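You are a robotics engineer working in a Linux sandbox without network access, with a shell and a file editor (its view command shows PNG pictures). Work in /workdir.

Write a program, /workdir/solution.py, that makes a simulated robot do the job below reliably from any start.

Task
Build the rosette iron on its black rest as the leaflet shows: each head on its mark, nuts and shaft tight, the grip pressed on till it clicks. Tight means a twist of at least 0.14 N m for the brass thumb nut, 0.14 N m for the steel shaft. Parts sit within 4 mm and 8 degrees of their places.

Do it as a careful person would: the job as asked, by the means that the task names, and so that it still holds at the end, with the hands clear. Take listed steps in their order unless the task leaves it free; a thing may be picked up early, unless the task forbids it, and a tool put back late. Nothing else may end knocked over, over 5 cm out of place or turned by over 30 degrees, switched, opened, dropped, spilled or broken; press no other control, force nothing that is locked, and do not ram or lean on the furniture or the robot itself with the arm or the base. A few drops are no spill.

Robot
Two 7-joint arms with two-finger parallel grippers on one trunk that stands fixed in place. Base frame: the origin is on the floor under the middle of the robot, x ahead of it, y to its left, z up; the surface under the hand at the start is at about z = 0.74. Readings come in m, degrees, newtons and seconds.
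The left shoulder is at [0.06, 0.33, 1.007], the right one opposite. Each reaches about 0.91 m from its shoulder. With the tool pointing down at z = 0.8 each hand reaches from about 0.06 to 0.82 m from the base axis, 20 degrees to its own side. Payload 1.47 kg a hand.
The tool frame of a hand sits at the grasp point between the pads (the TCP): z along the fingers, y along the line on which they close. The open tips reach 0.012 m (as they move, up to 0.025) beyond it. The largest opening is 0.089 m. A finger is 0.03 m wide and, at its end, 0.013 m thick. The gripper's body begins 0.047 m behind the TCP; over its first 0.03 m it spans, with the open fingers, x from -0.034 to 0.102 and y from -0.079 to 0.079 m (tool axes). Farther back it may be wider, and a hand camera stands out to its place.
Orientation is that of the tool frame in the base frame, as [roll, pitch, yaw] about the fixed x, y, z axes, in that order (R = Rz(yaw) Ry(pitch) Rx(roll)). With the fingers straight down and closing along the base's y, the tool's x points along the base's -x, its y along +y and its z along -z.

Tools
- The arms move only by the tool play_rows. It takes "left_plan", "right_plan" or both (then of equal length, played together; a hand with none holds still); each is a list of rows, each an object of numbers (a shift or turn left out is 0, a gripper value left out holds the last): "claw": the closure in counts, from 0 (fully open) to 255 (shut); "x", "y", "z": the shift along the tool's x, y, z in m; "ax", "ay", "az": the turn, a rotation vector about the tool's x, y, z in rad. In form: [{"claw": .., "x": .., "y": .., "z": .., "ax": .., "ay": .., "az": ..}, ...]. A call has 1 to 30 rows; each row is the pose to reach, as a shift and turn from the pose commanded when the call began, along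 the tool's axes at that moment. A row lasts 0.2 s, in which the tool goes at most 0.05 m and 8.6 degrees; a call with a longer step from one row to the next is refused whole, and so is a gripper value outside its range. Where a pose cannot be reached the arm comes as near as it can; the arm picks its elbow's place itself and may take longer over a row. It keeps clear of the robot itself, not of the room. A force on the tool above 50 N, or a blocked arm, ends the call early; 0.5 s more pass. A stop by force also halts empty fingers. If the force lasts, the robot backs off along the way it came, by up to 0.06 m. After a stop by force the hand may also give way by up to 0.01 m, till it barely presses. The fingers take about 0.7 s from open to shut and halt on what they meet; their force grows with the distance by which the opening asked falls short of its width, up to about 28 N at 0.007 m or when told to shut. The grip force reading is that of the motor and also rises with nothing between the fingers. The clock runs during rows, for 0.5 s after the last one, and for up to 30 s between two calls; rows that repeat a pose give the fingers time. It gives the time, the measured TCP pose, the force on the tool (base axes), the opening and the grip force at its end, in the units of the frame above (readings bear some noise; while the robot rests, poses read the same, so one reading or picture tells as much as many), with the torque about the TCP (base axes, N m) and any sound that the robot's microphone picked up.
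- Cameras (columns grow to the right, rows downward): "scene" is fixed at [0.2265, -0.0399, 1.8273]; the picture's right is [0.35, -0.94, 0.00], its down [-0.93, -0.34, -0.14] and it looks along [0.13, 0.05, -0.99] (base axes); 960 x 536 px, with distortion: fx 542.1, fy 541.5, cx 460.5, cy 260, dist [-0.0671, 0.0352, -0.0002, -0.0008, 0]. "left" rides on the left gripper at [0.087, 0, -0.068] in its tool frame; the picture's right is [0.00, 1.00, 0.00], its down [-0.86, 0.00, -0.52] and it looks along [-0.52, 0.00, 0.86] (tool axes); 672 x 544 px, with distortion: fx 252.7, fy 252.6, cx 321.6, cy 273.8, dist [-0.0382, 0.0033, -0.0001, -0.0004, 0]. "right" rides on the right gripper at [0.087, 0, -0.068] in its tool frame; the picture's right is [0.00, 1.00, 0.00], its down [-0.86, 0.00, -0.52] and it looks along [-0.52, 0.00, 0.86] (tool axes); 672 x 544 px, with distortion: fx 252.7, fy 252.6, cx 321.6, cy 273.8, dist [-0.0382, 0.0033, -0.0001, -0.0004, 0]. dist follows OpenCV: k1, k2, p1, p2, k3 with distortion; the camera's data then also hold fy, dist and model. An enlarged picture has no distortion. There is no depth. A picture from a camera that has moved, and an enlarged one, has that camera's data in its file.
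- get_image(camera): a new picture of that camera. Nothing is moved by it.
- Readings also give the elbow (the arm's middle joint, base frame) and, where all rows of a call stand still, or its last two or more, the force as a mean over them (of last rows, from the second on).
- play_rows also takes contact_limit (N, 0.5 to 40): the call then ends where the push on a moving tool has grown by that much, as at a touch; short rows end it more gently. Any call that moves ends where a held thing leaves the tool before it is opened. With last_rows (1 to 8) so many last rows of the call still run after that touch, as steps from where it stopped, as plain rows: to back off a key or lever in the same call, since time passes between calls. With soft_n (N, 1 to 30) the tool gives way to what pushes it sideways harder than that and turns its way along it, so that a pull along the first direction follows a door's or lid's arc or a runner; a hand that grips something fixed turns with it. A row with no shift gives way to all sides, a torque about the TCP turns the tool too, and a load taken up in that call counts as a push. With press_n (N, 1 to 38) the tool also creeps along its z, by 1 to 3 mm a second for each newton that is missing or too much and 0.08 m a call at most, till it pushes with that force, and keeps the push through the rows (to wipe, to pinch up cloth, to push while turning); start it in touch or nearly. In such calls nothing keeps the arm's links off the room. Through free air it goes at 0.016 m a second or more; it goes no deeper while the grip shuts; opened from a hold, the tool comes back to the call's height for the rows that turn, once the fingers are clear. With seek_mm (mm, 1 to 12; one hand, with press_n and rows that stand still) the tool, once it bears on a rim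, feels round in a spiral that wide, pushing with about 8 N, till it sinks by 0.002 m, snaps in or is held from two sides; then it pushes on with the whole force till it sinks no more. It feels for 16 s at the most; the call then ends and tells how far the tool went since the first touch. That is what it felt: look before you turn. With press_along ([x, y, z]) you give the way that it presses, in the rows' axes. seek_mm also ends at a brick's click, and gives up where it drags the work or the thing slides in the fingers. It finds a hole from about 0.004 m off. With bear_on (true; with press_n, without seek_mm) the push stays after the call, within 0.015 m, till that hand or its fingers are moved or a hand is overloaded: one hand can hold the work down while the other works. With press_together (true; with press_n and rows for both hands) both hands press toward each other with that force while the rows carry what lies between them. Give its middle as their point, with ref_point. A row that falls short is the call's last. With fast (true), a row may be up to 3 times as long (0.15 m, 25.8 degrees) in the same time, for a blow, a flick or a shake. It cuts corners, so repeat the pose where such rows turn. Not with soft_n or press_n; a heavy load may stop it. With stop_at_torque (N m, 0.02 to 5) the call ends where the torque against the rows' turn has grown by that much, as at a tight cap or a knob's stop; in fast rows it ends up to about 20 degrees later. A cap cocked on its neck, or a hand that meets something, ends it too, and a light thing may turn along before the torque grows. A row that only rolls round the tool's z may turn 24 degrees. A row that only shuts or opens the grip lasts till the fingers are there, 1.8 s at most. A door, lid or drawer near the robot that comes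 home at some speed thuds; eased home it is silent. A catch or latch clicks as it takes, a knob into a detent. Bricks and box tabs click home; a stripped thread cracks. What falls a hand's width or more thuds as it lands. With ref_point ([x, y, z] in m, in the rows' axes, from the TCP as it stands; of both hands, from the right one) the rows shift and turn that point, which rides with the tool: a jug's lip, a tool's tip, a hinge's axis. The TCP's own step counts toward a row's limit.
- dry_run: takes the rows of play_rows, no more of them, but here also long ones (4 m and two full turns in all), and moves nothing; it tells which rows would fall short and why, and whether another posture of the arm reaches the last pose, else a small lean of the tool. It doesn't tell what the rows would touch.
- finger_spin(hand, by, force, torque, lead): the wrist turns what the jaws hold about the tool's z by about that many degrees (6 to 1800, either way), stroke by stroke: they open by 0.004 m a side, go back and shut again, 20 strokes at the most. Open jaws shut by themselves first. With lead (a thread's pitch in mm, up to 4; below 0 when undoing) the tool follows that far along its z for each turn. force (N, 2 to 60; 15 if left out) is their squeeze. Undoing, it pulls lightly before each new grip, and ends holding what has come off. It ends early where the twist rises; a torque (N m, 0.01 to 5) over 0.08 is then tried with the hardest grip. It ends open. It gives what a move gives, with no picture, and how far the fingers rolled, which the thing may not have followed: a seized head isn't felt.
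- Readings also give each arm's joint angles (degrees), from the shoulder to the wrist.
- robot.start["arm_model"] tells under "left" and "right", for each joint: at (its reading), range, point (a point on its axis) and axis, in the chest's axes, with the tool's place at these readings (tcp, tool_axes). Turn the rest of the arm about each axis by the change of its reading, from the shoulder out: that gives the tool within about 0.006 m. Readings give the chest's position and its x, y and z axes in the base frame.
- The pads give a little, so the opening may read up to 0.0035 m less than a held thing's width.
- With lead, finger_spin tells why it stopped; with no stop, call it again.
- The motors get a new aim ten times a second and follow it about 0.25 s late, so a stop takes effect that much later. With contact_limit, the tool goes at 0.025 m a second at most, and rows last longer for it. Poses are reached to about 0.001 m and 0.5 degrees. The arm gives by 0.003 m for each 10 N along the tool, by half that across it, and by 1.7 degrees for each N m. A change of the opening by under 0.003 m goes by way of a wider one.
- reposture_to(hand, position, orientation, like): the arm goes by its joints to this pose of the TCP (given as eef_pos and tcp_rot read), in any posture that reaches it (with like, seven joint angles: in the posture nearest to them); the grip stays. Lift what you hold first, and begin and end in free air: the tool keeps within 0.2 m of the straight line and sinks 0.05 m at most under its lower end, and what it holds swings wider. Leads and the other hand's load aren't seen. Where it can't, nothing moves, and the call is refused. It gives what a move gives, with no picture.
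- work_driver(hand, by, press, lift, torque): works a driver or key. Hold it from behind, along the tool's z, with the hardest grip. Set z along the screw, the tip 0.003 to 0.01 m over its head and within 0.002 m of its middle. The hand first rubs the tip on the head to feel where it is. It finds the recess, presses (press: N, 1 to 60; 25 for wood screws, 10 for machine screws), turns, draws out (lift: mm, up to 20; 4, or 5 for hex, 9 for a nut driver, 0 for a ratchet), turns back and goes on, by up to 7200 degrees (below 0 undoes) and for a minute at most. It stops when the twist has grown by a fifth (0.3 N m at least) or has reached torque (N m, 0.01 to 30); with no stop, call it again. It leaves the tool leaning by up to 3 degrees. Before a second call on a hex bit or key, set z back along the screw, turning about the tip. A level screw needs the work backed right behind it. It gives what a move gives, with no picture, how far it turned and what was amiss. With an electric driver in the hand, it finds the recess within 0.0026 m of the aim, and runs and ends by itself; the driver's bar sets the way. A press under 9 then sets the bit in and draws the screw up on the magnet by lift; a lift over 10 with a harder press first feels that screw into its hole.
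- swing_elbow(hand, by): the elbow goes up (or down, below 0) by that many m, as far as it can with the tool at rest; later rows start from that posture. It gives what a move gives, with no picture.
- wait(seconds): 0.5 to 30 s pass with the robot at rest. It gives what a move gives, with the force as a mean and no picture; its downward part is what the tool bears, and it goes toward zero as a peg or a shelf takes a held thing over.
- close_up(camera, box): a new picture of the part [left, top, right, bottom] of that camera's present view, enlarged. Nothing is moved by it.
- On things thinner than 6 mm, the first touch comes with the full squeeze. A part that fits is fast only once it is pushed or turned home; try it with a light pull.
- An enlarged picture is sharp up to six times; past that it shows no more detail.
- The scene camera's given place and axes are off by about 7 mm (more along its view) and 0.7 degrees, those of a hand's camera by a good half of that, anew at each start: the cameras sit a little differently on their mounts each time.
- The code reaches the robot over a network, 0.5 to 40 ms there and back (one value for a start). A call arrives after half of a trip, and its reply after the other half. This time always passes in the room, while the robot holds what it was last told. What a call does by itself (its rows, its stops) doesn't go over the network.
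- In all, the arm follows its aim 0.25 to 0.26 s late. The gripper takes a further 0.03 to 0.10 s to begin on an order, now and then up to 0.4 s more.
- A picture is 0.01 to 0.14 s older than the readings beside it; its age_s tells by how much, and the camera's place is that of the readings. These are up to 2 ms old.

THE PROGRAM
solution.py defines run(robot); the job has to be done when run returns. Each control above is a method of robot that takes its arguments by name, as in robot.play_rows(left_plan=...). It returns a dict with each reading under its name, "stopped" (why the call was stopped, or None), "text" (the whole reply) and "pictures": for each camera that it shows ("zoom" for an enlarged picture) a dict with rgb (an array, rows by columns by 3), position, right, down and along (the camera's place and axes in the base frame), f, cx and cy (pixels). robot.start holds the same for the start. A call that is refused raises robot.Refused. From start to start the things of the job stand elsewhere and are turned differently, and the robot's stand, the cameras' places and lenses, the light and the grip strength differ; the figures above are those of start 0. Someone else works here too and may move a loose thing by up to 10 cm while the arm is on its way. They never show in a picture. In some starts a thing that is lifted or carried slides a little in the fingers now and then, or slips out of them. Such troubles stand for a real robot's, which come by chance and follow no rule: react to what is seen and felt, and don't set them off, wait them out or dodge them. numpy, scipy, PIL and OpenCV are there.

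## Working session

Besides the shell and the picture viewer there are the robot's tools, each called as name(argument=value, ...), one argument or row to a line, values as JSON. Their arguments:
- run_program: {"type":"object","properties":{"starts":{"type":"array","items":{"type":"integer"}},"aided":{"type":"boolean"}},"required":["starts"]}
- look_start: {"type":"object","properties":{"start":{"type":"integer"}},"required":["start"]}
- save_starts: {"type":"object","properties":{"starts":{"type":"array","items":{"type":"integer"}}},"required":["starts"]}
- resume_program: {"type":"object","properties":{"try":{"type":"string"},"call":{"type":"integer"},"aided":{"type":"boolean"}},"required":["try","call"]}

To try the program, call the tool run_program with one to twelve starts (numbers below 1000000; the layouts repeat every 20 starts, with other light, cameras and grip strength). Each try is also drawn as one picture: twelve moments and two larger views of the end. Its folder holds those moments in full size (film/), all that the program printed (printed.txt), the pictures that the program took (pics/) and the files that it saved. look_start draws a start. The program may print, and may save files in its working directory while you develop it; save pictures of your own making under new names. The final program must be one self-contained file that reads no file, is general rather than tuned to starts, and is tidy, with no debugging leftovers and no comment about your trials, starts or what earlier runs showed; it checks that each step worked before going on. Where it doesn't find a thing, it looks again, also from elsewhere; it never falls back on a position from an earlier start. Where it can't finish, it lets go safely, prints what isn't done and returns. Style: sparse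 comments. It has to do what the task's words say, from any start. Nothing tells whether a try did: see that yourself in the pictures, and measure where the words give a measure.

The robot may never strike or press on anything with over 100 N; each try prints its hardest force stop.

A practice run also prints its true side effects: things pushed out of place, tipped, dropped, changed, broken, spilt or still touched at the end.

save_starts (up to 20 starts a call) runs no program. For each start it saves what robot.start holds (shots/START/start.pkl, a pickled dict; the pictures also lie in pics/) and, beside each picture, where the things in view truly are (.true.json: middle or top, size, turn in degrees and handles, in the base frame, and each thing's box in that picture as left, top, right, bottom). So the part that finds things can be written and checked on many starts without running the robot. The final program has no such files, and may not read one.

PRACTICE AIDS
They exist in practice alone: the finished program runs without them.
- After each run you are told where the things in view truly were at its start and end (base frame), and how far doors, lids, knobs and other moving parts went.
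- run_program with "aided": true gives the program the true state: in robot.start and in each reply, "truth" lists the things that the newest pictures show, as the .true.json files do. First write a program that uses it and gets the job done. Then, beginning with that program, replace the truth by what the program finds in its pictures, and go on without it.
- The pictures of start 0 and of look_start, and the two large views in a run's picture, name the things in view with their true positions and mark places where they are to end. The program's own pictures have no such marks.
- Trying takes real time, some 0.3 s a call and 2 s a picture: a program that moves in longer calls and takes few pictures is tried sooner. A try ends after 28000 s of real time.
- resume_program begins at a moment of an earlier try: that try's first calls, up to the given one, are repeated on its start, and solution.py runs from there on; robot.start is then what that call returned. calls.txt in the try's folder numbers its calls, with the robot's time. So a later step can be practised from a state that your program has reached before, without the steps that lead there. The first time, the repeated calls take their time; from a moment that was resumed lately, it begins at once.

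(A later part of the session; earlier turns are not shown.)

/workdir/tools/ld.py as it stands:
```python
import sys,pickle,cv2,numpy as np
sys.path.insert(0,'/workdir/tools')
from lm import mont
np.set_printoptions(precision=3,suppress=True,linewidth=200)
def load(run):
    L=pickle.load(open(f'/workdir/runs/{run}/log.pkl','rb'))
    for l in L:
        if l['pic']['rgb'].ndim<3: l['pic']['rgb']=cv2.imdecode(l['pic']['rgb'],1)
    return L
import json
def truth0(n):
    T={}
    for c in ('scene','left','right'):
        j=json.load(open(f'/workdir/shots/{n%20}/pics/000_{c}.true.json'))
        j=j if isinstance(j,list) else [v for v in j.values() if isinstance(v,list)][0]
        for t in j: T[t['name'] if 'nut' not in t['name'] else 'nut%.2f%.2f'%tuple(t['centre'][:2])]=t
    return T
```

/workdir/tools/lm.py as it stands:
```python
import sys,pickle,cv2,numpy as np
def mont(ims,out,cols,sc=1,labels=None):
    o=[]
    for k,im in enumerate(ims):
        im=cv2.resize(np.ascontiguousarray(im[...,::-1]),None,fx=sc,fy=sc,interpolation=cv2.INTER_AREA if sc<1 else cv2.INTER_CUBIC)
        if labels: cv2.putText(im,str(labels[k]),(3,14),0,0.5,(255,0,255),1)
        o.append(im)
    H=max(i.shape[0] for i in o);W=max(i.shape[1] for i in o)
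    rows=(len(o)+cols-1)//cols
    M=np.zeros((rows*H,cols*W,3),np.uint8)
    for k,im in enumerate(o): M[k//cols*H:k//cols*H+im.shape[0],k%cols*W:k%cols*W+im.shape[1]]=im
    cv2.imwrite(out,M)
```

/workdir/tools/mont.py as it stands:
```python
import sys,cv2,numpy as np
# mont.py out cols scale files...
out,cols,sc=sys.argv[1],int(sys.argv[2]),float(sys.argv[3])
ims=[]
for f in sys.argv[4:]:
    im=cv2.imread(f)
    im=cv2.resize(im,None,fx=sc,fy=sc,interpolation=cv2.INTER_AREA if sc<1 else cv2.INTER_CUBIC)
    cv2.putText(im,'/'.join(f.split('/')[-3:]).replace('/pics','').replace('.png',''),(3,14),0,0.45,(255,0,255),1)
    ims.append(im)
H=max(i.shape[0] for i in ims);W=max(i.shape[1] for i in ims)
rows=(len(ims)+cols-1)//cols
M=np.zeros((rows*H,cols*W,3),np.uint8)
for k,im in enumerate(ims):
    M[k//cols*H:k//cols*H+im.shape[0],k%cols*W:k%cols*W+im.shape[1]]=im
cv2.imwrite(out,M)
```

```bash
cd /workdir; cat exp/base.py; cat exp/e5.py; ls shots/0 shots/0/pics; python3 -c "
import json
d=json.load(open('shots/0/pics/000_scene.true.json'))
print(json.dumps(d)[:3500])"
```

```text
import time, pickle
import numpy as np, cv2
from scipy.spatial.transform import Rotation as Rot
def Rdown(yaw, tilt=0):
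    return Rot.from_euler('z', yaw, degrees=True).as_matrix() @ np.diag([1., -1, -1]) @ Rot.from_euler('y', tilt, degrees=True).as_matrix()
class B:
    def __init__(s, robot):
        s.r = robot; s.last = robot.start; s.n=0; s.log=[]
    def pose(s, h):
        return np.array(s.last[h+'_eef_pos']), Rot.from_euler('xyz', s.last[h+'_tcp_rot'], degrees=True).as_matrix()
    def yaw(s,h):
        R=s.pose(h)[1]; return np.degrees(np.arctan2(R[1,0],R[0,0]))
    def rows(s, h, p, R, step=0.04, astep=8, claw=None, hold=0):
        p0, R0 = s.pose(h)
        d = R0.T @ (np.array(p) - p0); w = Rot.from_matrix(R0.T @ R).as_rotvec()
        n = int(max(1, np.ceil(np.linalg.norm(d)/step), np.ceil(np.degrees(np.linalg.norm(w))/astep)))
        out = []
        for i in list(range(1, n+1))+[n]*hold:
            a = i/n
            r = dict(zip(['x','y','z','ax','ay','az'], map(float, np.r_[d*a, w*a])))
            if claw is not None: r['claw'] = claw
            out.append(r)
        return out
    def play(s, h, rows, **kw):
        s.last = s.r.play_rows(**{h+'_plan': rows}, **kw)
        return s.last
    def go(s, h, p, R=None, step=0.04, astep=8, claw=None, hold=0, **kw):
        if R is None: R = s.pose(h)[1]
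        return s.play(h, s.rows(h, p, R, step, astep, claw, hold), **kw)
    def fine(s,h,p,R,**kw):
        s.go(h,p,R,**kw); s.go(h,p,R)
    def claw(s,h,c):
        return s.play(h,[{'claw':c}])
    def show(s, h, tag=''):
        l=s.last
        print(tag, 't',l['t'], l[h+'_eef_pos'], l[h+'_tcp_rot'], 'F',l[h+'_wrist_force'], 'M',l[h+'_moment'], 'gap',l[h+'_finger_gap'], l[h+'_grasp_force'], 'q7', l[h+'_joint angles'][6], extra(l)[:330])
    def zoom(s, cam, P, k=3):
        pic = s.cam(cam)
        u,v = project(pic, np.array(P))
        H,W = pic['rgb'].shape[:2]
        w,h = W/k/2, H/k/2
        u=np.clip(u,w,W-w); v=np.clip(v,h,H-h)
        r = s.r.close_up(camera=cam, box=[int(u-w),int(v-h),int(u+w),int(v+h)])
        return r['pictures']['zoom']
    def cam(s, cam):
        pic = dict(s.r.start['pictures'][cam]) if not hasattr(s,'pics') else dict(s.pics[cam])
        if cam != 'scene':
            p,R = s.pose(cam)
            pic['position'] = p + R@[0.087,0,-0.068]; pic['right']=R@[0,1,0]; pic['down']=R@[-0.8556,0,-0.5177]; pic['along']=R@[-0.5177,0,0.8556]
        return pic
def extra(l):
    return ' | '.join(x for x in l['text'].split('\n') if not x.startswith(('t:','left_','right_','chest','left joints','right joints','stops so')))
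def project(pic, P):
    d = P - pic['position']
    x, y = d@pic['right']/(d@pic['along']), d@pic['down']/(d@pic['along'])
    if 'dist' in pic:
        k=pic['dist']; r2=x*x+y*y; g=1+k[0]*r2+k[1]*r2*r2; x,y=x*g,y*g
    return pic['cx']+pic['f']*x, pic['cy']+pic.get('fy',pic['f'])*y
def aim(P, dist, yaw, tilt, off=(0,0)):
    "tool pose whose camera looks straight at P"
    R=Rdown(yaw,tilt)
    cam=np.array(P)-dist*(R@np.array([-0.5177,0,0.8556]))
    return cam-R@np.array([0.087,0,-0.068]),R
def over(P, dist, yaw, lean=0, tilt=0):
    "tool pose whose camera sees P at lean degrees from straight down"
    R=Rdown(yaw,tilt); x=Rdown(yaw)[:,0]; l=np.radians(lean)
    cam=np.array(P)+dist*(np.cos(l)*np.array([0,0,1.])+np.sin(l)*x)
    return cam-R@np.array([0.087,0,-0.068]),R
def turn_go(b,h,p,R,yaw):
    "yaw given unwrapped"
    cur=b.uy.get(h,180.)
    while abs(yaw-cur)>150:
        cur+=np.sign(yaw-cur)*100
        q=b.pose(h)[0].copy(); q[2]=max(q[2],p[2])
        b.go(h,q,Rdown(cur))
    b.go(h,p,R,hold=2); b.uy[h]=yaw
def rec(b,h,pic,tag):
    b.log.append(dict(tag=tag,h=h,pic=pic,last={k:v for k,v in b.last.items() if k!='pictures'}))
def settle(b,h,p,R,n=3,tol=0.0003):
    for i in range(n):
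        q,Q=b.pose(h)
        if np.linalg.norm(q-p)<tol and np.degrees(Rot.from_matrix(Q.T@R).magnitude())<0.2: break
        b.go(h,p,R); b.show(h,'  settle')
def pickyaw(y,period,centre):
    return y+period*round((centre-y)/period)
def snap(b,P,k=5):
    b.zoom('scene',P,k)
def cl(gap): return int(np.clip(round((0.0888-gap)/0.0888*255),0,255))
class A:
    def __init__(s,b,h):
        s.b=b; s.h=h; s.p,s.R=b.pose(h); s.n=1; s.yaw=(b.yaw(h)+100)%360-100 if h=='right' else (b.yaw(h)-150)%360+150
    def sync(s,reset=False):
        if reset: s.n=0
        s.n=min(s.n+1,5); p,R=s.b.pose(s.h)
        s.p=s.p+(p-s.p)/s.n; s.R=s.R@Rot.from_rotvec(Rot.from_matrix(s.R.T@R).as_rotvec()/s.n).as_matrix()
    def go(s,p,yaw=None,step=0.04,claw=None,hold=0,free=True,**kw):
        p=np.array(p,float); yaw=s.yaw if yaw is None else yaw
        if abs(yaw-s.yaw)>160: s.go((p+s.p)/2,(yaw+s.yaw)/2)
        R=Rdown(yaw); d=s.R.T@(p-s.p); w=Rot.from_matrix(s.R.T@R).as_rotvec()
        n=int(max(1,np.ceil(np.linalg.norm(d)/step),np.ceil(np.degrees(np.linalg.norm(w))/8)))
        rows=[dict(zip(['x','y','z','ax','ay','az'],map(float,np.r_[d,w]*i/n))) for i in list(range(1,n+1))+[n]*hold]
        if claw is not None: rows[0]['claw']=claw
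        r=s.b.play(s.h,rows,**kw); s.p,s.R,s.yaw=p,R,yaw
        if r['stopped'] or kw: s.p[2]=s.b.pose(s.h)[0][2]
        elif free: s.sync()
        return r
    def seek(s,mm,n,tag):
        s.b.play(s.h,[{}]*3,press_n=n,seek_mm=mm); s.sync(True); s.show(tag)
    def spin(s,tag,**kw):
        s.b.last=s.b.r.finger_spin(hand=s.h,**kw); s.sync(True); s.yaw=pickyaw(s.b.yaw(s.h),360,s.yaw); s.show(tag)
    def show(s,tag): s.b.show(s.h,tag)
    def fetch(s,P,yaw,z,gap,tag):
        s.go([*P[:2],0.93],yaw,claw=cl(gap)); s.go([*P[:2],z+0.01],step=0.03); s.go([*P[:2],z],step=0.005)
        s.b.claw(s.h,255); s.show('grip '+tag); s.go([*P[:2],0.93])
def run(robot):
    b=B(robot); l,r=A(b,'left'),A(b,'right')
    rest=np.array([0.45,-0.01,0.749])
    r.go([0.35,-0.4,1.0],150)
    heads={'wheel':([0.472,0.196,0.745],-47,45,(.04,-.04)),'heart':([0.48,0.347,0.745],112,360,(-.04,-.04)),'flower':([0.626,0.229,0.74],-113,60,(.04,.04)),'star':([0.624,0.121,0.74],179,72,(-.04,.04))}
    for n,(P,yaw,per,off) in heads.items():
        P=np.array(P); turn=pickyaw(-90-yaw,per,0)
        y0=220 if turn>=-20 else 200-turn
        if n=='heart': P[:2]-=0.004*np.array([-np.sin(np.radians(yaw)),np.cos(np.radians(yaw))])*-0.5
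        l.fetch(P,y0,P[2]+0.0445,0.04,n)
        T=rest+np.r_[off,0.0445]
        l.go([*T[:2],0.9],y0+turn); l.go(T+[0,0,0.008],step=0.03); l.show('above')
        l.go(T+[0,0,-0.003],step=0.002,contact_limit=3); l.show('down')
        if b.pose('left')[0][2]>T[2]+0.002: l.seek(4,8,'seek')
        b.claw('left',cl(0.03)); l.go([*l.p[:2],0.92],step=0.03)
    l.go([0.35,0.45,1.0],220)
    r.fetch([0.483,-0.293],103,0.748+0.006+0.0243,0.04,'cross')
    r.go([*rest[:2],0.93],90); r.go([*rest[:2],0.815+0.0303+0.004],step=0.03); r.show('above'); snap(b,rest+[0,0,0.05],4)
    b.zoom('right',rest+[0,0,0.05],1.3)
    r.go([*rest[:2],0.795+0.0303-0.003],step=0.002,contact_limit=3); r.show('down'); snap(b,rest+[0,0,0.05],4)
shots/0:
pics
start.pkl

shots/0/pics:
000_left.json
000_left.png
000_left.true.json
000_right.json
000_right.png
000_right.true.json
000_scene.json
000_scene.png
000_scene.true.json
{"time_s": 0.0, "things": [{"name": "star head", "centre": [0.435, 0.372, 0.773], "size": [0.057, 0.054, 0.066], "yaw": -32.0, "tilt": 0, "foot_top_z": [0.74, 0.806], "box": [285, 158, 314, 185]}, {"name": "heart head", "centre": [0.297, 0.271, 0.776], "size": [0.058, 0.049, 0.066], "yaw": -48.0, "tilt": 11, "foot_top_z": [0.736, 0.816], "box": [303, 230, 332, 257]}, {"name": "wheel head", "centre": [0.566, 0.244, 0.773], "size": [0.06, 0.06, 0.066], "yaw": 146.0, "tilt": 0, "foot_top_z": [0.74, 0.806], "box": [363, 118, 393, 147]}, {"name": "flower head", "centre": [0.591, 0.098, 0.773], "size": [0.054, 0.06, 0.066], "yaw": -45.0, "tilt": 0, "foot_top_z": [0.74, 0.806], "box": [434, 130, 462, 158]}, {"name": "steel cross", "centre": [0.425, -0.255, 0.763], "size": [0.1, 0.1, 0.03], "yaw": -90.0, "tilt": 0, "foot_top_z": [0.748, 0.778], "box": [554, 244, 613, 305]}, {"name": "copper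 splash guard", "centre": [0.473, -0.365, 0.753], "size": [0.056, 0.053, 0.01], "yaw": 144.0, "tilt": 0, "foot_top_z": [0.748, 0.758], "box": [628, 257, 656, 284]}, {"name": "brass thumb nut", "centre": [0.288, -0.052, 0.746], "size": [0.021, 0.02, 0.012], "yaw": -12.0, "tilt": 0, "foot_top_z": [0.74, 0.752], "box": [462, 299, 473, 310]}, {"name": "brass thumb nut", "centre": [0.324, -0.424, 0.746], "size": [0.021, 0.02, 0.012], "yaw": 118.0, "tilt": 0, "foot_top_z": [0.74, 0.752], "box": [641, 344, 653, 355]}, {"name": "brass thumb nut", "centre": [0.46, -0.145, 0.754], "size": [0.021, 0.02, 0.012], "yaw": -10.0, "tilt": 0, "foot_top_z": [0.748, 0.76], "box": [532, 234, 544, 245]}, {"name": "brass thumb nut", "centre": [0.648, -0.335, 0.746], "size": [0.021, 0.02, 0.012], "yaw": 171.0, "tilt": 0, "foot_top_z": [0.74, 0.752]}, {"name": "steel shaft", "centre": [0.535, -0.243, 0.799], "size": [0.023, 0.022, 0.102], "yaw": -90.0, "tilt": 0, "foot_top_z": [0.748, 0.85], "box": [591, 210, 610, 228]}, {"name": "wooden grip", "centre": [0.574, -0.055, 0.782], "size": [0.027, 0.027, 0.084], "yaw": 83.0, "tilt": 0, "foot_top_z": [0.74, 0.824], "box": [509, 160, 525, 181]}, {"name": "green drying board", "centre": [0.435, -0.255, 0.759], "size": [0.23, 0.28, 0.038], "yaw": -90.0, "tilt": 0, "foot_top_z": [0.74, 0.778], "box": [510, 189, 656, 354]}, {"name": "green silicone mat", "centre": [0.41, 0.225, 0.742], "size": [0.19, 0.2, 0.005], "yaw": -90.0, "tilt": 0, "foot_top_z": [0.74, 0.745], "box": [300, 157, 420, 264]}, {"name": "black iron rest", "centre": [0.4, -0.01, 0.746], "size": [0.16, 0.16, 0.013], "yaw": -90.0, "tilt": 0, "foot_top_z": [0.74, 0.753], "box": [416, 198, 515, 296]}, {"name": "iron leaflet", "centre": [0.77, 0.03, 0.873], "size": [0.42, 0.193, 0.265], "yaw":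 -83.0, "tilt": 0, "foot_top_z": [0.74, 1.005], "box": [400, -26, 649, 140]}]}
```

```bash
cd /workdir; ls runs/00*/pics | head -100; cat runs/009_start2/printed.txt | cut -c1-330 | tail -40; cat runs/008_start2/printed.txt | cut -c1-400 | tail -40
```

```text
runs/002_start2/pics:
000_left.json
000_left.png
000_right.json
000_right.png
000_scene.json
000_scene.png
001_zoom.json
001_zoom.png
002_zoom.json
002_zoom.png
003_zoom.json
003_zoom.png
004_zoom.json
004_zoom.png
005_zoom.json
005_zoom.png
006_zoom.json
006_zoom.png
007_zoom.json
007_zoom.png
008_zoom.json
008_zoom.png
009_zoom.json
009_zoom.png
010_zoom.json
010_zoom.png

runs/003_start2/pics:
000_left.json
000_left.png
000_right.json
000_right.png
000_scene.json
000_scene.png
007_right.json
007_right.png
009_zoom.json
009_zoom.png
013_zoom.json
013_zoom.png
016_zoom.json
016_zoom.png
022_zoom.json
022_zoom.png
025_zoom.json
025_zoom.png
029_zoom.json
029_zoom.png
030_right.json
030_right.png
032_zoom.json
032_zoom.png
033_right.json
033_right.png
035_zoom.json
035_zoom.png
036_right.json
036_right.png
038_zoom.json
038_zoom.png
039_right.json
039_right.png
040_zoom.json
040_zoom.png
042_zoom.json
042_zoom.png
043_zoom.json
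043_zoom.png

runs/004_start2/pics:
000_left.json
000_left.png
000_right.json
000_right.png
000_scene.json
000_scene.png
003_zoom.json
003_zoom.png
006_zoom.json
006_zoom.png
008_zoom.json
008_zoom.png
010_zoom.json
010_zoom.png
013_zoom.json
013_zoom.png
015_zoom.json
015_zoom.png
017_zoom.json
017_zoom.png
020_zoom.json
020_zoom.png
022_zoom.json
022_zoom.png
024_zoom.json
024_zoom.png
027_zoom.json
027_zoom.png
029_zoom.json
at shaft t 11.3 [0.5882, -0.256, 0.8033] [179.7, 0.0, 119.8] F [0.1, -0.2, 0.6] M [0.0, -0.05, 0.0] gap 0.0395 0.1 q7 -137.3 the left forearm leant on something, up to 21 N | stopped in row 8 (right hand): the force on the tool changed by as much as was asked; the commanded pose now lies on the row's line, as far along as the to
grip shaft t 12.4 [0.5873, -0.2556, 0.8034] [179.6, 0.0, 119.8] F [-0.3, 0.1, -0.7] M [0.0, -0.03, 0.01] gap 0.0127 27.9 q7 -137.3 the left forearm leant on something, up to 8 N
above t 18.7 [0.492, -0.292, 0.8518] [179.8, -0.3, 99.8] F [-0.2, -0.8, 1.0] M [-0.07, 0.1, 0.01] gap 0.0075 28.0 q7 -107.9 the left forearm leant on something, up to 12 N | stopped in row 3 (right hand): the force on the tool passed its limit at 55 N (the readings are from after the stop); the commanded pose is now the measured
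down t 19.6 [0.4923, -0.292, 0.8519] [179.7, -0.3, 99.8] F [0.7, 0.4, 0.6] M [-0.05, 0.01, 0.02] gap 0.0075 28.1 q7 -107.8 the left forearm leant on something, up to 4 N | stopped in row 2 (right hand): the force on the tool changed by as much as was asked; the commanded pose now lies on the row's line, as far along as the tool 
seek t 36.9 [0.4922, -0.2912, 0.8519] [179.8, -0.2, 100.2] F [-2.7, -2.6, 10.4] M [-0.08, 0.11, -0.04] gap 0.0075 27.9 q7 -106.0 the right tool went since the first touch: [-0.0004, 0.0008, 0.0001]
spin t 77.2 [0.4941, -0.2897, 0.8505] [-179.9, 0.3, -80.8] F [1.4, -0.3, 0.3] M [-0.02, -0.02, -0.02] gap 0.0134 0.0 q7 80.6 fingers rolled: 720.0 | strokes: 5
spin t 154.2 [0.4922, -0.2894, 0.8479] [179.9, 0.3, -103.2] F [-0.7, -0.2, -0.2] M [0.02, -0.05, 0.01] gap 0.0134 0.0 q7 107.4 fingers rolled: 1101.0 | strokes: 9 | stopped: it turns too hard, or the strokes slip, at about 0.07 N m
grip nut t 165.8 [0.4531, 0.1152, 0.766] [179.8, -0.1, -110.1] F [-0.2, 0.2, 1.2] M [-0.05, 0.01, 0.03] gap 0.0204 27.7 q7 -81.6 
above t 170.4 [0.6259, 0.2281, 0.8378] [-179.9, 0.1, -110.0] F [0.9, 0.2, 0.7] M [-0.03, 0.01, 0.02] gap 0.0204 27.7 q7 -102.7 
down t 172.8 [0.6258, 0.2291, 0.8222] [-179.9, 0.0, -110.0] F [0.3, 0.4, 0.1] M [-0.01, 0.02, -0.01] gap 0.0204 27.9 q7 -102.9 
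seek t 190.0 [0.6262, 0.2304, 0.8191] [-179.9, 0.2, -110.8] F [-2.8, 1.7, 9.6] M [0.0, 0.03, -0.01] gap 0.0204 27.3 q7 -103.2 the left tool went since the first touch: [-0.0001, 0.0012, -0.0029]
spin t 236.7 [0.627, 0.2268, 0.8189] [179.7, 0.4, -109.8] F [0.1, -0.3, 0.3] M [0.01, -0.03, 0.0] gap 0.0314 0.1 q7 -91.0 fingers rolled: 720.0 | strokes: 6
seek t 118.3 [0.4471, -0.0085, 0.8252] [178.3, -0.8, 90.6] F [-0.1, -0.4, -2.2] M [-0.03, -0.02, 0.01] gap 0.02 28.5 q7 -65.4 stopped in row 3 (right hand): it sank and bears again, or is held from two sides; the commanded pose is now the measured one the right tool went since the first touch: [-0.0035, 0.0008, -0.0201] | stopped in row 3 (right hand): it sank and bears again, or is held from two 
Traceback (most recent call last):
  File "solution.py", line 118, in run
    r.seek(4,8,'seek'); snap(b,rest+[0,0,0.05],5)
                        ~~~~^^^^^^^^^^^^^^^^^^^^^
  File "solution.py", line 87, in snap
    b.zoom('scene',P,k)
    ~~~~~~^^^^^^^^^^^^^
  File "solution.py", line 38, in zoom
    pic = s.cam(cam)
  File "solution.py", line 46, in cam
    pic = dict(s.r.start['pictures'][cam]) if not hasattr(s,'pics') else dict(s.pics[cam])
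               ~~~~~~~~~~~~~~~~~~~~~^^^^^
KeyError: 'scene'
```

```bash
cd /workdir; ls runs/005_start2/pics runs/006_start2/pics runs/007_start2/pics runs/008_start2/pics | grep -v json | tr '\n' ' '; python3 tools/mont.py v/a.png 3 0.8 runs/003_start2/pics/0{07_right,09_zoom,30_right,32_zoom,38_zoom,42_zoom}.png; cat runs/003_start2/printed.txt | cut -c1-420 | tail -30
```

```text
runs/005_start2/pics: 000_left.png 000_right.png 000_scene.png 012_zoom.png 020_zoom.png 033_zoom.png 043_zoom.png 058_zoom.png 066_zoom.png 079_zoom.png 088_zoom.png 094_zoom.png  runs/006_start2/pics: 000_left.png 000_right.png 000_scene.png  runs/007_start2/pics: 000_left.png 000_right.png 000_scene.png 066_zoom.png 067_zoom.png 070_zoom.png  runs/008_start2/pics: 070_zoom.png right_grasp_force: 0.1
right_joint angles: [87.9, -15.4, -65.4, 120.8, -15.2, 66.5, -150.6]
right_elbow: [0.1049, -0.3879, 1.2976]
right joints allow a turn about the tool's z of: [330.0, -60.0]
chest position: [-0.0, -0.0001, 1.0071]
chest axes: [[1.0, 0.0, 0.0], [0.0, 1.0, 0.0], [0.0, 0.0, 1.0]]
 t 1.9 [0.4804, -0.2006, 0.9798] [-180.0, 0.1, -180.0] F [0.1, 0.0, -0.2] M [-0.03, -0.03, -0.01] gap 0.0888 0.2 q7 -150.3  right joints allow a turn about the tool's z of: [330.0, -60.0]
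 t 2.7 [0.4795, -0.2, 0.9797] [-180.0, 0.1, -180.0] F [-0.4, -0.3, 0.2] M [0.04, 0.02, -0.01] gap 0.0888 0.1 q7 -150.1  right joints allow a turn about the tool's z of: [330.0, -60.0]
{'stopped': None, 'text': 'right hand would fall short: row 1 (row 1: joint 7 at its end (1 is at the shoulder); short by 0.001 m and 45.0 degrees; another posture of the arm reaches the last pose)', 'right hand would fall short': 'row 1 (row 1: joint 7 at its end (1 is at the shoulder); short by 0.001 m and 45.0 degrees; another posture of the arm reaches the last pose)', 'pictures': {}}
{'stopped': None, 'text': 'every row is in reach', 'every row is in reach': '', 'pictures': {}}
{'stopped': None, 'text': 'right hand would fall short: row 1, 2 (row 1: the arm is stretched; short by 0.045 m and 0.0 degrees; no clear posture reaches the last pose from here)', 'right hand would fall short': 'row 1, 2 (row 1: the arm is stretched; short by 0.045 m and 0.0 degrees; no clear posture reaches the last pose from here)', 'pictures': {}}
1.8518388271331787 dict_keys(['stopped', 'text', 'taken', 'pictures']) taken
0 t 3.6 [0.4796, -0.2, 0.9797] [-180.0, 0.1, -180.0] F [-1.3, 0.0, -0.4] M [0.01, -0.02, 0.0] gap 0.0888 0.1 q7 -150.1  right joints allow a turn about the tool's z of: [330.0, -60.0]
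60 t 4.6 [0.4796, -0.2, 0.9797] [-180.0, 0.1, -180.0] F [0.0, 0.1, -0.6] M [-0.01, -0.01, -0.01] gap 0.0679 0.0 q7 -150.1  right joints allow a turn about the tool's z of: [330.0, -60.0]
120 t 5.7 [0.4796, -0.2, 0.9797] [-180.0, 0.1, -180.0] F [0.4, 0.8, -0.6] M [-0.01, -0.03, -0.01] gap 0.0466 0.1 q7 -150.1  right joints allow a turn about the tool's z of: [330.0, -60.0]
150 t 6.7 [0.4796, -0.2, 0.9797] [-180.0, 0.1, -180.0] F [-0.1, 1.2, -0.3] M [-0.04, 0.03, -0.02] gap 0.0369 0.0 q7 -150.1  right joints allow a turn about the tool's z of: [330.0, -60.0]
180 t 7.6 [0.4796, -0.2, 0.9797] [-180.0, 0.1, -180.0] F [0.2, 0.6, 0.2] M [-0.05, 0.05, 0.01] gap 0.0257 0.0 q7 -150.1  right joints allow a turn about the tool's z of: [330.0, -60.0]
200 t 8.6 [0.4796, -0.2, 0.9797] [-180.0, 0.1, -180.0] F [-0.3, 0.6, -0.9] M [0.01, -0.03, 0.0] gap 0.0192 0.0 q7 -150.1  right joints allow a turn about the tool's z of: [330.0, -60.0]
220 t 9.6 [0.4796, -0.2, 0.9797] [-180.0, 0.1, -180.0] F [-0.2, 0.0, 0.4] M [-0.01, 0.01, 0.03] gap 0.0121 0.0 q7 -150.1  right joints allow a turn about the tool's z of: [330.0, -60.0]
240 t 10.5 [0.4796, -0.2, 0.9797] [-180.0, 0.1, -180.0] F [0.2, 0.9, 0.2] M [0.0, 0.03, 0.02] gap 0.006 0.1 q7 -150.1  right joints allow a turn about the tool's z of: [330.0, -60.0]
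255 t 11.4 [0.4796, -0.2, 0.9797] [-180.0, 0.1, -180.0] F [0.3, -0.8, -0.5] M [-0.01, 0.0, 0.01] gap 0.0 22.9 q7 -150.1  right joints allow a turn about the tool's z of: [330.0, -60.0]
 t 14.6 [0.4792, -0.2, 0.9799] [-179.9, 0.0, 129.8] F [-0.2, 0.4, 0.5] M [-0.05, 0.0, 0.03] gap 0.03 0.1 q7 -103.6  right joints allow a turn about the tool's z of: [280.0, -110.0]
 t 17.2 [0.4808, -0.1993, 0.9797] [-179.9, 0.0, 50.0] F [0.4, 0.4, 0.4] M [-0.01, 0.0, -0.01] gap 0.03 0.1 q7 -26.6  right joints allow a turn about the tool's z of: [200.0, -190.0]
0 t 18.5 [0.4808, -0.1994, 0.9796] [-179.9, 0.0, 50.0] F [0.2, 0.4, -1.2] M [-0.01, 0.03, 0.04] gap 0.0886 0.1 q7 -26.7  right joints allow a turn about the tool's z of: [200.0, -190.0]
120 t 19.8 [0.4808, -0.1994, 0.9796] [-179.9, 0.0, 50.0] F [-0.1, -0.2, -0.3] M [-0.02, 0.04, -0.02] gap 0.0473 0.1 q7 -26.7  right joints allow a turn about the tool's z of: [200.0, -190.0]
180 t 20.8 [0.4808, -0.1994, 0.9796] [-179.9, 0.0, 50.0] F [0.1, -0.8, 0.4] M [0.02, -0.02, -0.01] gap 0.0258 0.0 q7 -26.7  right joints allow a turn about the tool's z of: [200.0, -190.0]
255 t 22.1 [0.4808, -0.1994, 0.9796] [-179.9, 0.0, 50.0] F [-0.7, -0.7, 0.0] M [-0.02, -0.02, -0.02] gap 0.0 21.8 q7 -26.7  right joints allow a turn about the tool's z of: [200.0, -190.0]
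0.9619090557098389 {'position': array([ 0.5366, -0.133 ,  1.047 ]), 'right': array([ 0.7654, -0.6436, -0.0012]), 'down': array([-0.5496, -0.6546,  0.5191]), 'along': array([-0.3349, -0.3967, -0.8548]), 'f': 737.0, 'cx': 337.4, 'cy': -12.3, 'age_s': 0.017, 'rgb': (544, 672, 3)}
0.91 times; it has an f, cx and cy of its own {'position': array([ 0.5366, -0.133 ,  1.047 ]), 'right': array([ 0.7654, -0.6436, -0.0012]), 'down': array([-0.5496, -0.6546,  0.5191]), 'along': array([-0.3349, -0.3967, -0.8548]), 'f': 228.8, 'cx': 319.5, 'cy': 286.2, 'age_s': 0.044, 'rgb': (544, 672, 3)}
0.90 times; it has an f, cx and cy of its own {'position': array([ 0.5366, -0.133 ,  1.047 ]), 'right': array([ 0.7654, -0.6436, -0.0012]), 'down': array([-0.5496, -0.6546,  0.5191]), 'along': array([-0.3349, -0.3967, -0.8548]), 'f': 227.7, 'cx': 320.0, 'cy': 273.6, 'age_s': 0.037, 'rgb': (544, 672, 3)}
```

View /workdir/v/a.png

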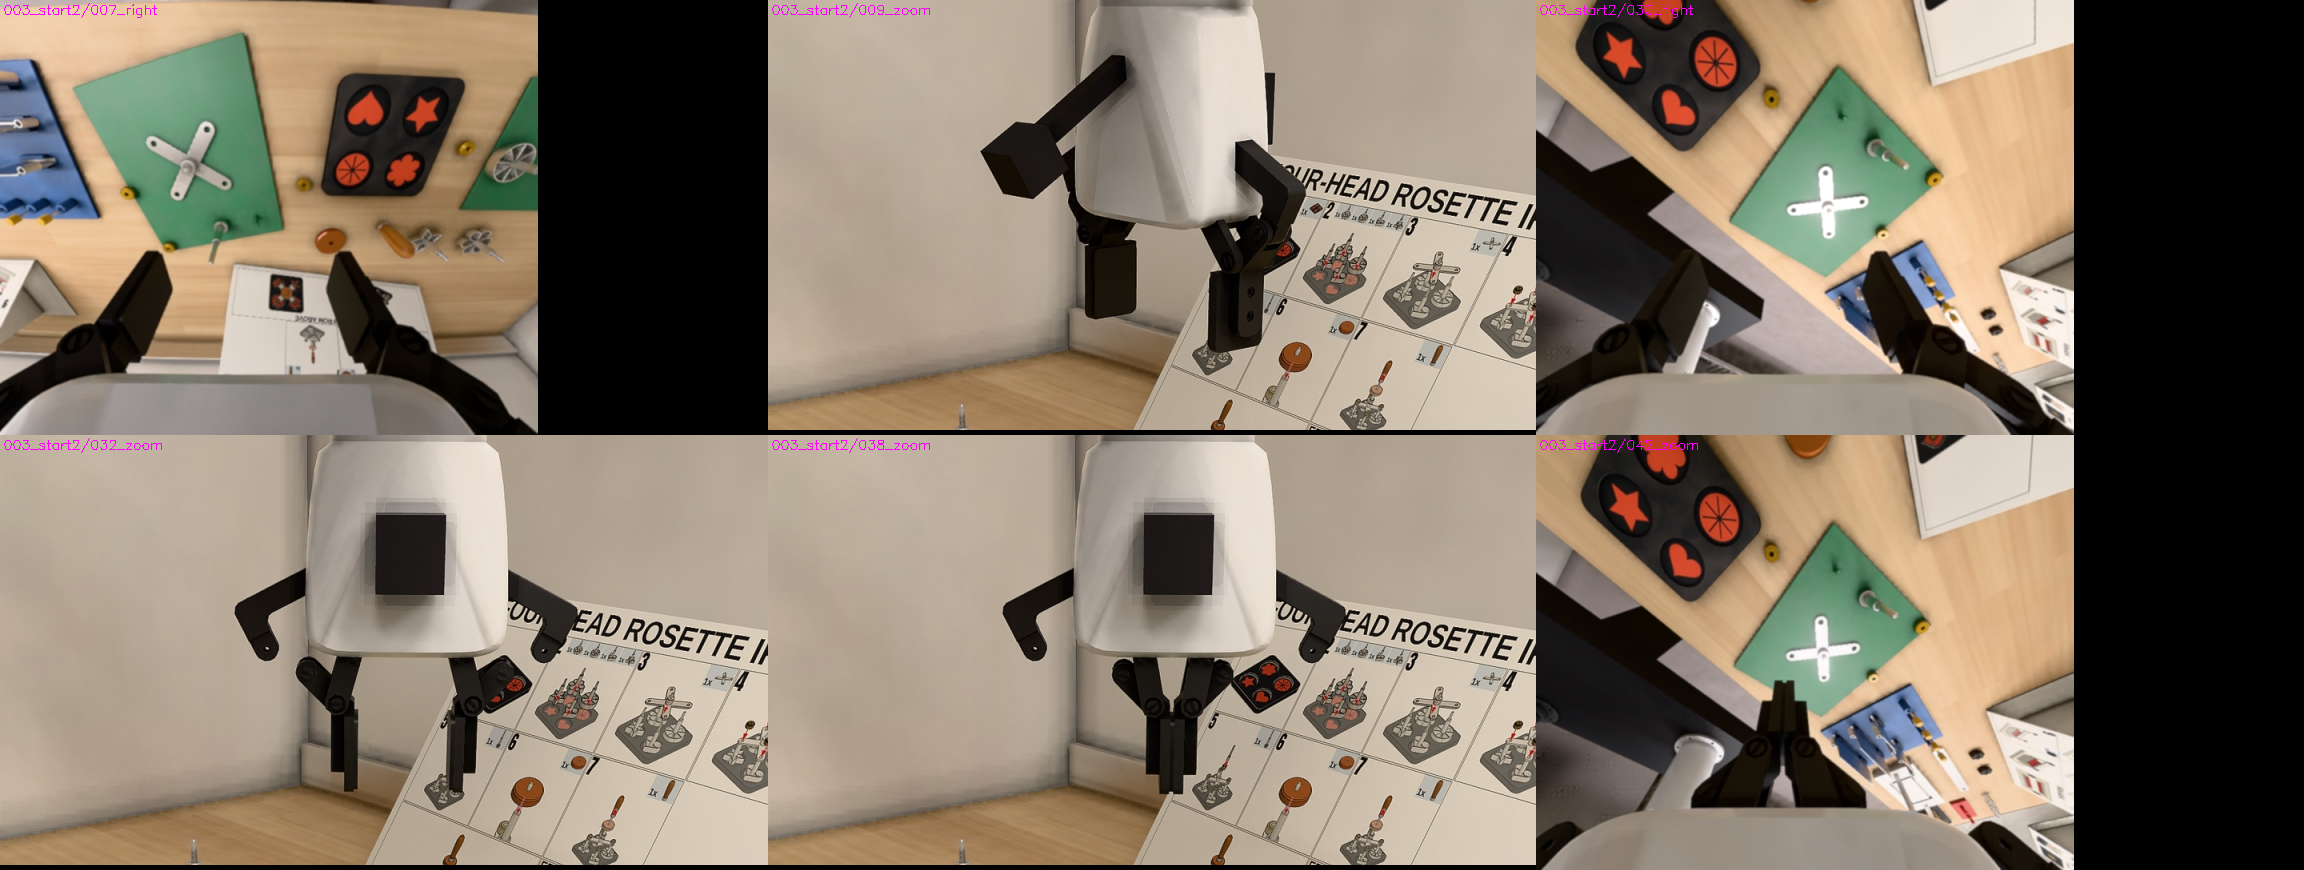

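```bash
cd /workdir; tail -30 runs/009_start2/solution.py; cat runs/011_start38/printed.txt | cut -c1-200 | tail -62 | head -50; python3 - <<'E'
import sys; sys.path.insert(0,'tools')
from ld import *
for n in range(20):
    s=pickle.load(open(f'shots/{n}/start.pkl','rb')); T=truth0(n); r=np.array(T['black iron rest']['centre'][:2]) if 'black iron rest' in T else np.array([np.nan]*2)
    far=[];near=[]
    for k,t in T.items():
        if any(w in k for w in('head','nut','cross','guard','shaft','grip')):
            c=np.array(t['centre'][:2]); d=min(np.hypot(*(c-[0.06,0.33])),np.hypot(*(c-[0.06,-0.33]))); far.append(d)
    b=T.get('green drying board'); sh=T.get('steel shaft')
    print(n,r,'L',np.array(s['left_eef_pos'])-[*r,0],'R',np.array(s['right_eef_pos'])-[*r,0],'d %.2f %.2f'%(min(far),max(far)),len(far), b and (np.array(b['centre'][:2])-r,b['yaw']), sh and np.array(sh['centre'][:2])-r)
E
```

```text
        s.b.play(s.h,[{}]*3,press_n=n,seek_mm=mm); s.sync(True); s.show(tag)
    def spin(s,tag,**kw):
        s.b.last=s.b.r.finger_spin(hand=s.h,**kw); s.sync(True); s.yaw=pickyaw(s.b.yaw(s.h),360,s.yaw); s.show(tag)
    def show(s,tag): s.b.show(s.h,tag)
    def fetch(s,P,yaw,z,gap,tag):
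        s.go([*P[:2],0.93],yaw,claw=cl(gap)); s.go([*P[:2],z+0.01],step=0.03); s.go([*P[:2],z],step=0.005)
        s.b.claw(s.h,255); s.show('grip '+tag); s.go([*P[:2],0.93])
def run(robot):
    b=B(robot); l,r=A(b,'left'),A(b,'right')
    l.go([0.35,0.45,1.0],220); h='right'
    X=np.array([0.483,-0.293,0.748])
    r.fetch([0.587,-0.256],120,0.748+0.003+0.0243+0.045,0.04,'shaft') if 0 else None
    r.go([0.587,-0.256,0.95],120,claw=cl(0.04)); r.go([0.587,-0.256,0.748+0.025+0.0245],step=0.02,contact_limit=8); r.show('at shaft')
    b.claw(h,255); r.show('grip shaft'); r.go([0.587,-0.256,0.83],step=0.01); snap(b,[0.587,-0.256,0.79],5); r.go([0.587,-0.256,0.9])
    b.zoom(h,b.pose(h)[0]+[0,0,-0.02],1.5)
    z=0.778+0.0495
    r.go([*X[:2],0.9],100); r.go([*X[:2],z+0.004],step=0.03); r.show('above')
    r.go([*X[:2],z-0.014],step=0.002,contact_limit=3); r.show('down'); snap(b,X+[0,0,0.04],6)
    r.seek(4,8,'seek'); snap(b,X+[0,0,0.04],6)
    r.spin('spin',by=720,lead=1.25,torque=0.2); snap(b,X+[0,0,0.04],6)
    r.spin('spin',by=1800,lead=1.25,torque=0.2); snap(b,X+[0,0,0.04],6)
    r.go([*r.p[:2],0.97]); r.go([0.35,-0.45,1.0],120)
    h='left'
    l.fetch([0.454,0.116],250,0.74+0.003+0.0243,0.04,'nut')
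    b.zoom(h,b.pose(h)[0]+[0,0,-0.02],4)
    T=np.array([0.626,0.229,0.74])
    l.go([*T[:2],0.9],250); l.go([*T[:2],0.806+0.0273+0.004],step=0.03); l.show('above'); b.zoom(h,b.pose(h)[0]+[0,0,-0.02],4)
    l.go([*T[:2],0.806+0.0273-0.012],step=0.002,contact_limit=3); l.show('down'); snap(b,T+[0,0,0.06],6)
    l.seek(4,8,'seek'); snap(b,T+[0,0,0.06],6)
    l.spin('spin',by=720,lead=1.0,torque=0.2); snap(b,T+[0,0,0.06],6)
s 0.0 [0.607, 0.1951, 0.9763] [-180.0, 0.0, -179.9] [-26.4, 25.0, 49.8, 92.1, -19.8, 72.2, -153.1] [0.2173, 0.3633, 1.2585] []
s 0.0 [0.4729, -0.2942, 1.0206] [180.0, 0.0, -180.0] [69.7, -24.0, -55.4, 120.3, -20.3, 74.8, -157.7] [0.0688, -0.4319, 1.2867] []
like [  7.3 -15.8   0.  127.9  -0.   68.    7.3]
rep 4.0 [0.4499, 0.28, 1.0002] [179.8, 0.0, -0.2] [6.5, -15.9, 0.7, 127.9, 0.4, 68.0, 6.8] [0.0291, 0.3317, 1.3032] []
like [  0.  -16.4   0.  128.4   0.   68.    0. ]
rep 8.0 [0.4497, -0.3302, 1.0002] [180.0, -0.1, -0.2] [1.5, -16.6, -1.4, 128.5, -0.4, 68.0, 0.5] [0.0285, -0.3317, 1.3028] []
like [  0.  -16.4   0.  128.4   0.   68.  -10. ]
rep 8.9 [0.4496, -0.3299, 1.0] [180.0, -0.1, 10.0] [2.8, -16.6, -2.5, 128.5, -0.8, 68.0, -9.3] [0.0268, -0.3319, 1.301] []
like [  30.5   -2.1    0.   122.2    0.    59.8 -119.5]
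rep 11.9 [0.4497, -0.0997, 0.95] [-179.9, 0.1, 150.2] [25.5, -2.1, 5.1, 122.2, 0.0, 60.0, -119.6] [0.0958, -0.3089, 1.3023] []
like [ 30.6  -2.1   0.  122.2   0.   59.8 120.6]
rep 17.4 [0.4502, -0.1001, 0.9496] [179.9, 0.2, -89.9] [20.1, -2.1, 10.2, 122.2, 0.7, 59.9, 119.8] [0.0955, -0.3031, 1.3023] []
like [ -4.7 -48.2   0.  158.3  -0.   69.9  -4.7]
rep 20.6 [0.2996, -0.3499, 0.9502] [-179.9, -0.1, -0.2] [-4.2, -48.4, -0.5, 158.3, -0.3, 70.0, -4.3] [-0.1224, -0.3166, 1.2423] []
like [ 27.6   7.2   0.  114.6   0.   58.2  27.6]
rep 23.3 [0.4992, -0.1009, 0.9313] [-179.9, -0.1, -0.2] [27.6, 6.8, -0.1, 114.8, 0.0, 58.3, 27.7] [0.1372, -0.2919, 1.2917] []
[[   0.5004   -0.0996    0.93    180.        0.       -0.2   ]
 [   0.5008   -0.1009    0.93    180.        0.       -0.2   ]
 [   0.5012   -0.0996    0.9299  180.        0.       -0.2   ]
 [   0.5012   -0.0998    0.931   180.        0.       -0.2   ]
 [   0.5011   -0.1003    0.9307 -179.9      -0.1      -0.2   ]
 [   0.5009   -0.1001    0.9305  180.        0.       -0.2   ]
 [   0.5014   -0.099     0.9316  180.        0.       -0.2   ]
 [   0.5012   -0.099     0.9302  180.        0.       -0.2   ]
 [   0.5023   -0.0997    0.9302  180.        0.       -0.2   ]
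 [   0.5022   -0.0996    0.9301  180.        0.       -0.2   ]
 [   0.503    -0.1002    0.9305  180.        0.       -0.2   ]
 [   0.5029   -0.1002    0.9303  180.        0.       -0.2   ]
 [   0.5029   -0.1002    0.9303  180.        0.       -0.2   ]
 [   0.504    -0.1005    0.9296  180.        0.       -0.2   ]]
[[  0.5039  -0.1004   0.9295 180.       0.      -0.2   ]
 [  0.5039  -0.1004   0.9296 180.       0.      -0.2   ]
 [  0.5035  -0.1012   0.9293 180.       0.      -0.2   ]
 [  0.5041  -0.1019   0.9293 180.       0.      -0.7   ]
 [  0.504   -0.1019   0.9292 180.       0.      -0.7   ]
 [  0.504   -0.1019   0.9292 180.       0.      -0.7   ]
 [  0.504   -0.1019   0.9292 180.       0.      -1.2   ]
 [  0.504   -0.1019   0.9292 180.       0.      -1.2   ]]
[[   0.5039   -0.1028    0.9267  180.       -0.1      -1.3   ]
 [   0.5036   -0.1027    0.929   180.        0.       -1.3   ]
 [   0.5038   -0.1015    0.9295 -180.        0.       -1.2   ]
 [   0.5033   -0.1034    0.9283 -180.        0.       -1.2   ]
 [   0.5039   -0.1027    0.9292 -180.        0.       -1.3   ]
 [   0.5043   -0.103     0.9299 -180.        0.       -1.3   ]]
[[  0.5039  -0.1024   0.9261 180.       0.      -1.2   ]
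 [  0.5041  -0.1024   0.9285 180.       0.      -1.2   ]
 [  0.5041  -0.1023   0.9254 180.       0.      -1.2   ]
 [  0.5038  -0.1024   0.9289 180.       0.      -1.2   ]
 [  0.5048  -0.1016   0.9249 180.       0.      -1.2   ]
 [  0.5044  -0.1026   0.9282 180.       0.      -1.2   ]]
0 [ 0.4  -0.01] L [0.009 0.227 1.052] R [ 0.132 -0.159  0.978] d 0.24 0.59 12 (array([ 0.035, -0.245]), -90.0) [ 0.135 -0.233]
1 [0.5  0.14] L [-0.096  0.086  1.084] R [-0.058 -0.277  1.02 ] d 0.38 0.77 12 (array([ 0.011, -0.238]), -87.0) [ 0.11  -0.221]
2 [ 0.45 -0.01] L [-0.038  0.221  1.059] R [-0.02  -0.161  1.058] d 0.42 0.63 12 (array([ 0.042, -0.281]), -77.0) [ 0.137 -0.246]
3 [0.45 0.14] L [-0.09   0.151  1.085] R [ 0.012 -0.161  1.074] d 0.29 0.63 12 (array([ 0.035, -0.245]), -90.0) [ 0.135 -0.233]
4 [ 0.45 -0.01] L [-0.014  0.164  1.02 ] R [ 0.103 -0.222  0.983] d 0.32 0.62 12 (array([ 0.035, -0.245]), -90.0) [ 0.135 -0.233]
5 [nan nan] L [  nan   nan 1.076] R [  nan   nan 1.061] d 0.37 0.62 12 (array([nan, nan]), -91.0) [nan nan]
6 [nan nan] L [  nan   nan 1.064] R [  nan   nan 1.011] d 0.22 0.58 12 (array([nan, nan]), -86.0) [nan nan]
7 [ 0.5  -0.01] L [-0.065  0.17   1.016] R [-0.128 -0.111  1.083] d 0.34 0.66 12 (array([ 0.035, -0.245]), -90.0) [ 0.135 -0.233]
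8 [0.45 0.14] L [-0.016  0.107  1.018] R [ 0.162 -0.351  0.985] d 0.32 0.63 12 (array([ 0.035, -0.245]), -90.0) [ 0.135 -0.233]
9 [0.5  0.09] L [-0.037  0.162  1.038] R [-0.063 -0.242  1.004] d 0.34 0.68 12 (array([ 0.035, -0.245]), -90.0) [ 0.135 -0.233]
10 [nan nan] L [  nan   nan 0.998] R [  nan   nan 1.002] d 0.23 0.66 12 (array([nan, nan]), -90.0) [nan nan]
11 [ 0.4  -0.06] L [0.063 0.062 1.06 ] R [ 0.011 -0.281  1.022] d 0.31 0.63 12 (array([ 0.016, -0.238]), -94.0) [ 0.116 -0.233]
12 [0.45 0.09] L [-0.061  0.161  1.073] R [-0.064 -0.157  1.079] d 0.32 0.66 12 (array([ 0.035, -0.245]), -90.0) [ 0.135 -0.233]
13 [ 0.4  -0.06] L [0.048 0.176 1.033] R [ 0.053 -0.151  0.984] d 0.21 0.61 12 (array([ 0.045, -0.28 ]), -90.0) [ 0.145 -0.268]
14 [0.5  0.09] L [-0.128  0.185  1.085] R [-0.058 -0.226  1.039] d 0.32 0.69 12 (array([ 0.035, -0.245]), -90.0) [ 0.135 -0.233]
15 [0.45 0.14] L [0.061 0.273 1.02 ] R [ 0.008 -0.206  0.991] d 0.35 0.68 12 (array([ 0.035, -0.245]), -90.0) [ 0.135 -0.233]
16 [0.5  0.09] L [0.111 0.158 0.994] R [-0.064 -0.245  1.05 ] d 0.31 0.69 12 (array([ 0.022, -0.235]), -90.0) [ 0.122 -0.222]
17 [ 0.45 -0.01] L [0.003 0.104 1.019] R [-0.035 -0.195  1.081] d 0.32 0.61 12 (array([ 0.035, -0.245]), -90.0) [ 0.135 -0.233]
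18 [ 0.4  -0.06] L [0.05  0.166 1.007] R [-0.019 -0.203  1.085] d 0.30 0.60 12 (array([ 0.074, -0.243]), -89.0) [ 0.174 -0.229]
19 [0.4  0.09] L [-0.005  0.15   1.08 ] R [ 0.047 -0.211  1.048] d 0.30 0.60 12 (array([ 0.035, -0.245]), -90.0) [ 0.135 -0.233]
```

```bash
cd /workdir; python3 - <<'E'
import sys; sys.path.insert(0,'tools')
from ld import *
for n in range(20):
    s=pickle.load(open(f'shots/{n}/start.pkl','rb')); T=truth0(n)
    for k,t in T.items():
        if any(w in k for w in('head','nut','cross','guard','shaft','grip')):
            c=np.array(t['centre'][:2]); d=min(np.hypot(*(c-[0.06,0.33])),np.hypot(*(c-[0.06,-0.33])))
            if d>0.66 or d<0.26 or t['tilt']>3: print(n,k,t['centre'],round(d,3),t['tilt'], T['iron leaflet']['centre'] if d>0.66 and 'iron leaflet' in T else '')
s=pickle.load(open(f'shots/1/start.pkl','rb')); print(s['arm_model']['right'])
E
python3 -c "
import cv2
im=cv2.imread('/workdir/shots/1/pics/000_scene.png'); cv2.imwrite('/workdir/v/a.png',cv2.resize(im,None,fx=1.6,fy=1.6,interpolation=cv2.INTER_CUBIC))"
```

```text
0 heart head [0.297, 0.271, 0.776] 0.244 11 
1 nut0.80-0.11 [0.796, -0.11, 0.746] 0.768 0 
1 nut0.72-0.14 [0.721, -0.14, 0.746] 0.688 0 
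3 flower head [0.348, 0.302, 0.776] 0.289 6 
3 nut0.370.02 [0.372, 0.023, 0.75] 0.438 90 
4 nut0.63-0.36 [0.631, -0.356, 0.75] 0.572 46 
5 steel cross [0.574, 0.057, 0.759] 0.582 4 
6 wheel head [0.277, 0.281, 0.777] 0.222 9 
6 copper splash guard [0.586, -0.347, 0.749] 0.526 9 
7 wheel head [0.385, 0.242, 0.776] 0.337 6 
7 flower head [0.644, -0.016, 0.773] 0.663 0 
8 copper splash guard [0.485, -0.24, 0.75] 0.434 10 
8 nut0.42-0.23 [0.421, -0.226, 0.75] 0.376 45 
9 flower head [0.438, 0.221, 0.777] 0.393 9 
9 copper splash guard [0.389, -0.235, 0.752] 0.342 14 
9 nut0.72-0.15 [0.721, -0.153, 0.746] 0.684 0 
9 nut0.73-0.24 [0.735, -0.243, 0.746] 0.681 0 
10 heart head [0.528, 0.334, 0.776] 0.468 10 
10 wooden grip [0.28, -0.25, 0.782] 0.234 0 
12 wheel head [0.384, 0.334, 0.776] 0.324 7 
12 copper splash guard [0.704, -0.185, 0.745] 0.66 0 
13 nut0.27-0.30 [0.267, -0.296, 0.746] 0.21 0 
14 heart head [0.54, 0.26, 0.777] 0.485 9 
14 wheel head [0.399, 0.411, 0.778] 0.349 10 
14 nut0.68-0.03 [0.677, -0.026, 0.746] 0.688 0 
14 wooden grip [0.658, 0.047, 0.782] 0.662 0 
15 wheel head [0.396, 0.501, 0.777] 0.377 9 
15 copper splash guard [0.709, -0.14, 0.745] 0.676 0 
16 copper splash guard [0.75, -0.255, 0.745] 0.694 0 [0.863, 0.113, 0.873]
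17 copper splash guard [0.645, -0.36, 0.75] 0.586 9 
18 copper splash guard [0.617, -0.416, 0.75] 0.564 10 
18 nut0.62-0.35 [0.624, -0.347, 0.749] 0.564 35 
19 wheel head [0.366, 0.482, 0.777] 0.342 8 
19 steel cross [0.356, -0.283, 0.762] 0.3 7 
19 nut0.58-0.12 [0.582, -0.119, 0.75] 0.563 44 
{'at': [56.6, -10.98, -27.51, 118.6, -5.34, 71.25, -148.78], 'range': [[-175.0, 175.0], [-116.0, 118.0], [-175.0, 175.0], [-3.0, 181.0], [-175.0, 175.0], [-95.0, 178.0], [-175.0, 175.0]], 'point': [[0.06, -0.33, 0.0], [0.06, -0.33, 0.0], [0.0293, -0.3766, 0.2876], [0.0747, -0.3518, 0.2965], [0.3769, -0.1769, 0.2595], [0.3769, -0.1769, 0.2595], [0.4419, -0.1375, 0.1625]], 'axis': [[0.0, 0.0, 1.0], [-0.8349, 0.5504, 0.0], [-0.1049, -0.1591, 0.9817], [-0.4908, 0.8668, 0.088], [0.8096, 0.4911, -0.3215], [-0.5186, 0.855, -0.0001], [0.0, 0.0, -1.0]], 'slides': [False, False, False, False, False, False, False], 'tcp': [0.4419, -0.1375, 0.0127], 'tool_axes': [[-1.0, -0.0003, 0.0], [-0.0003, 1.0, 0.0], [0.0, 0.0, -1.0]]}
```

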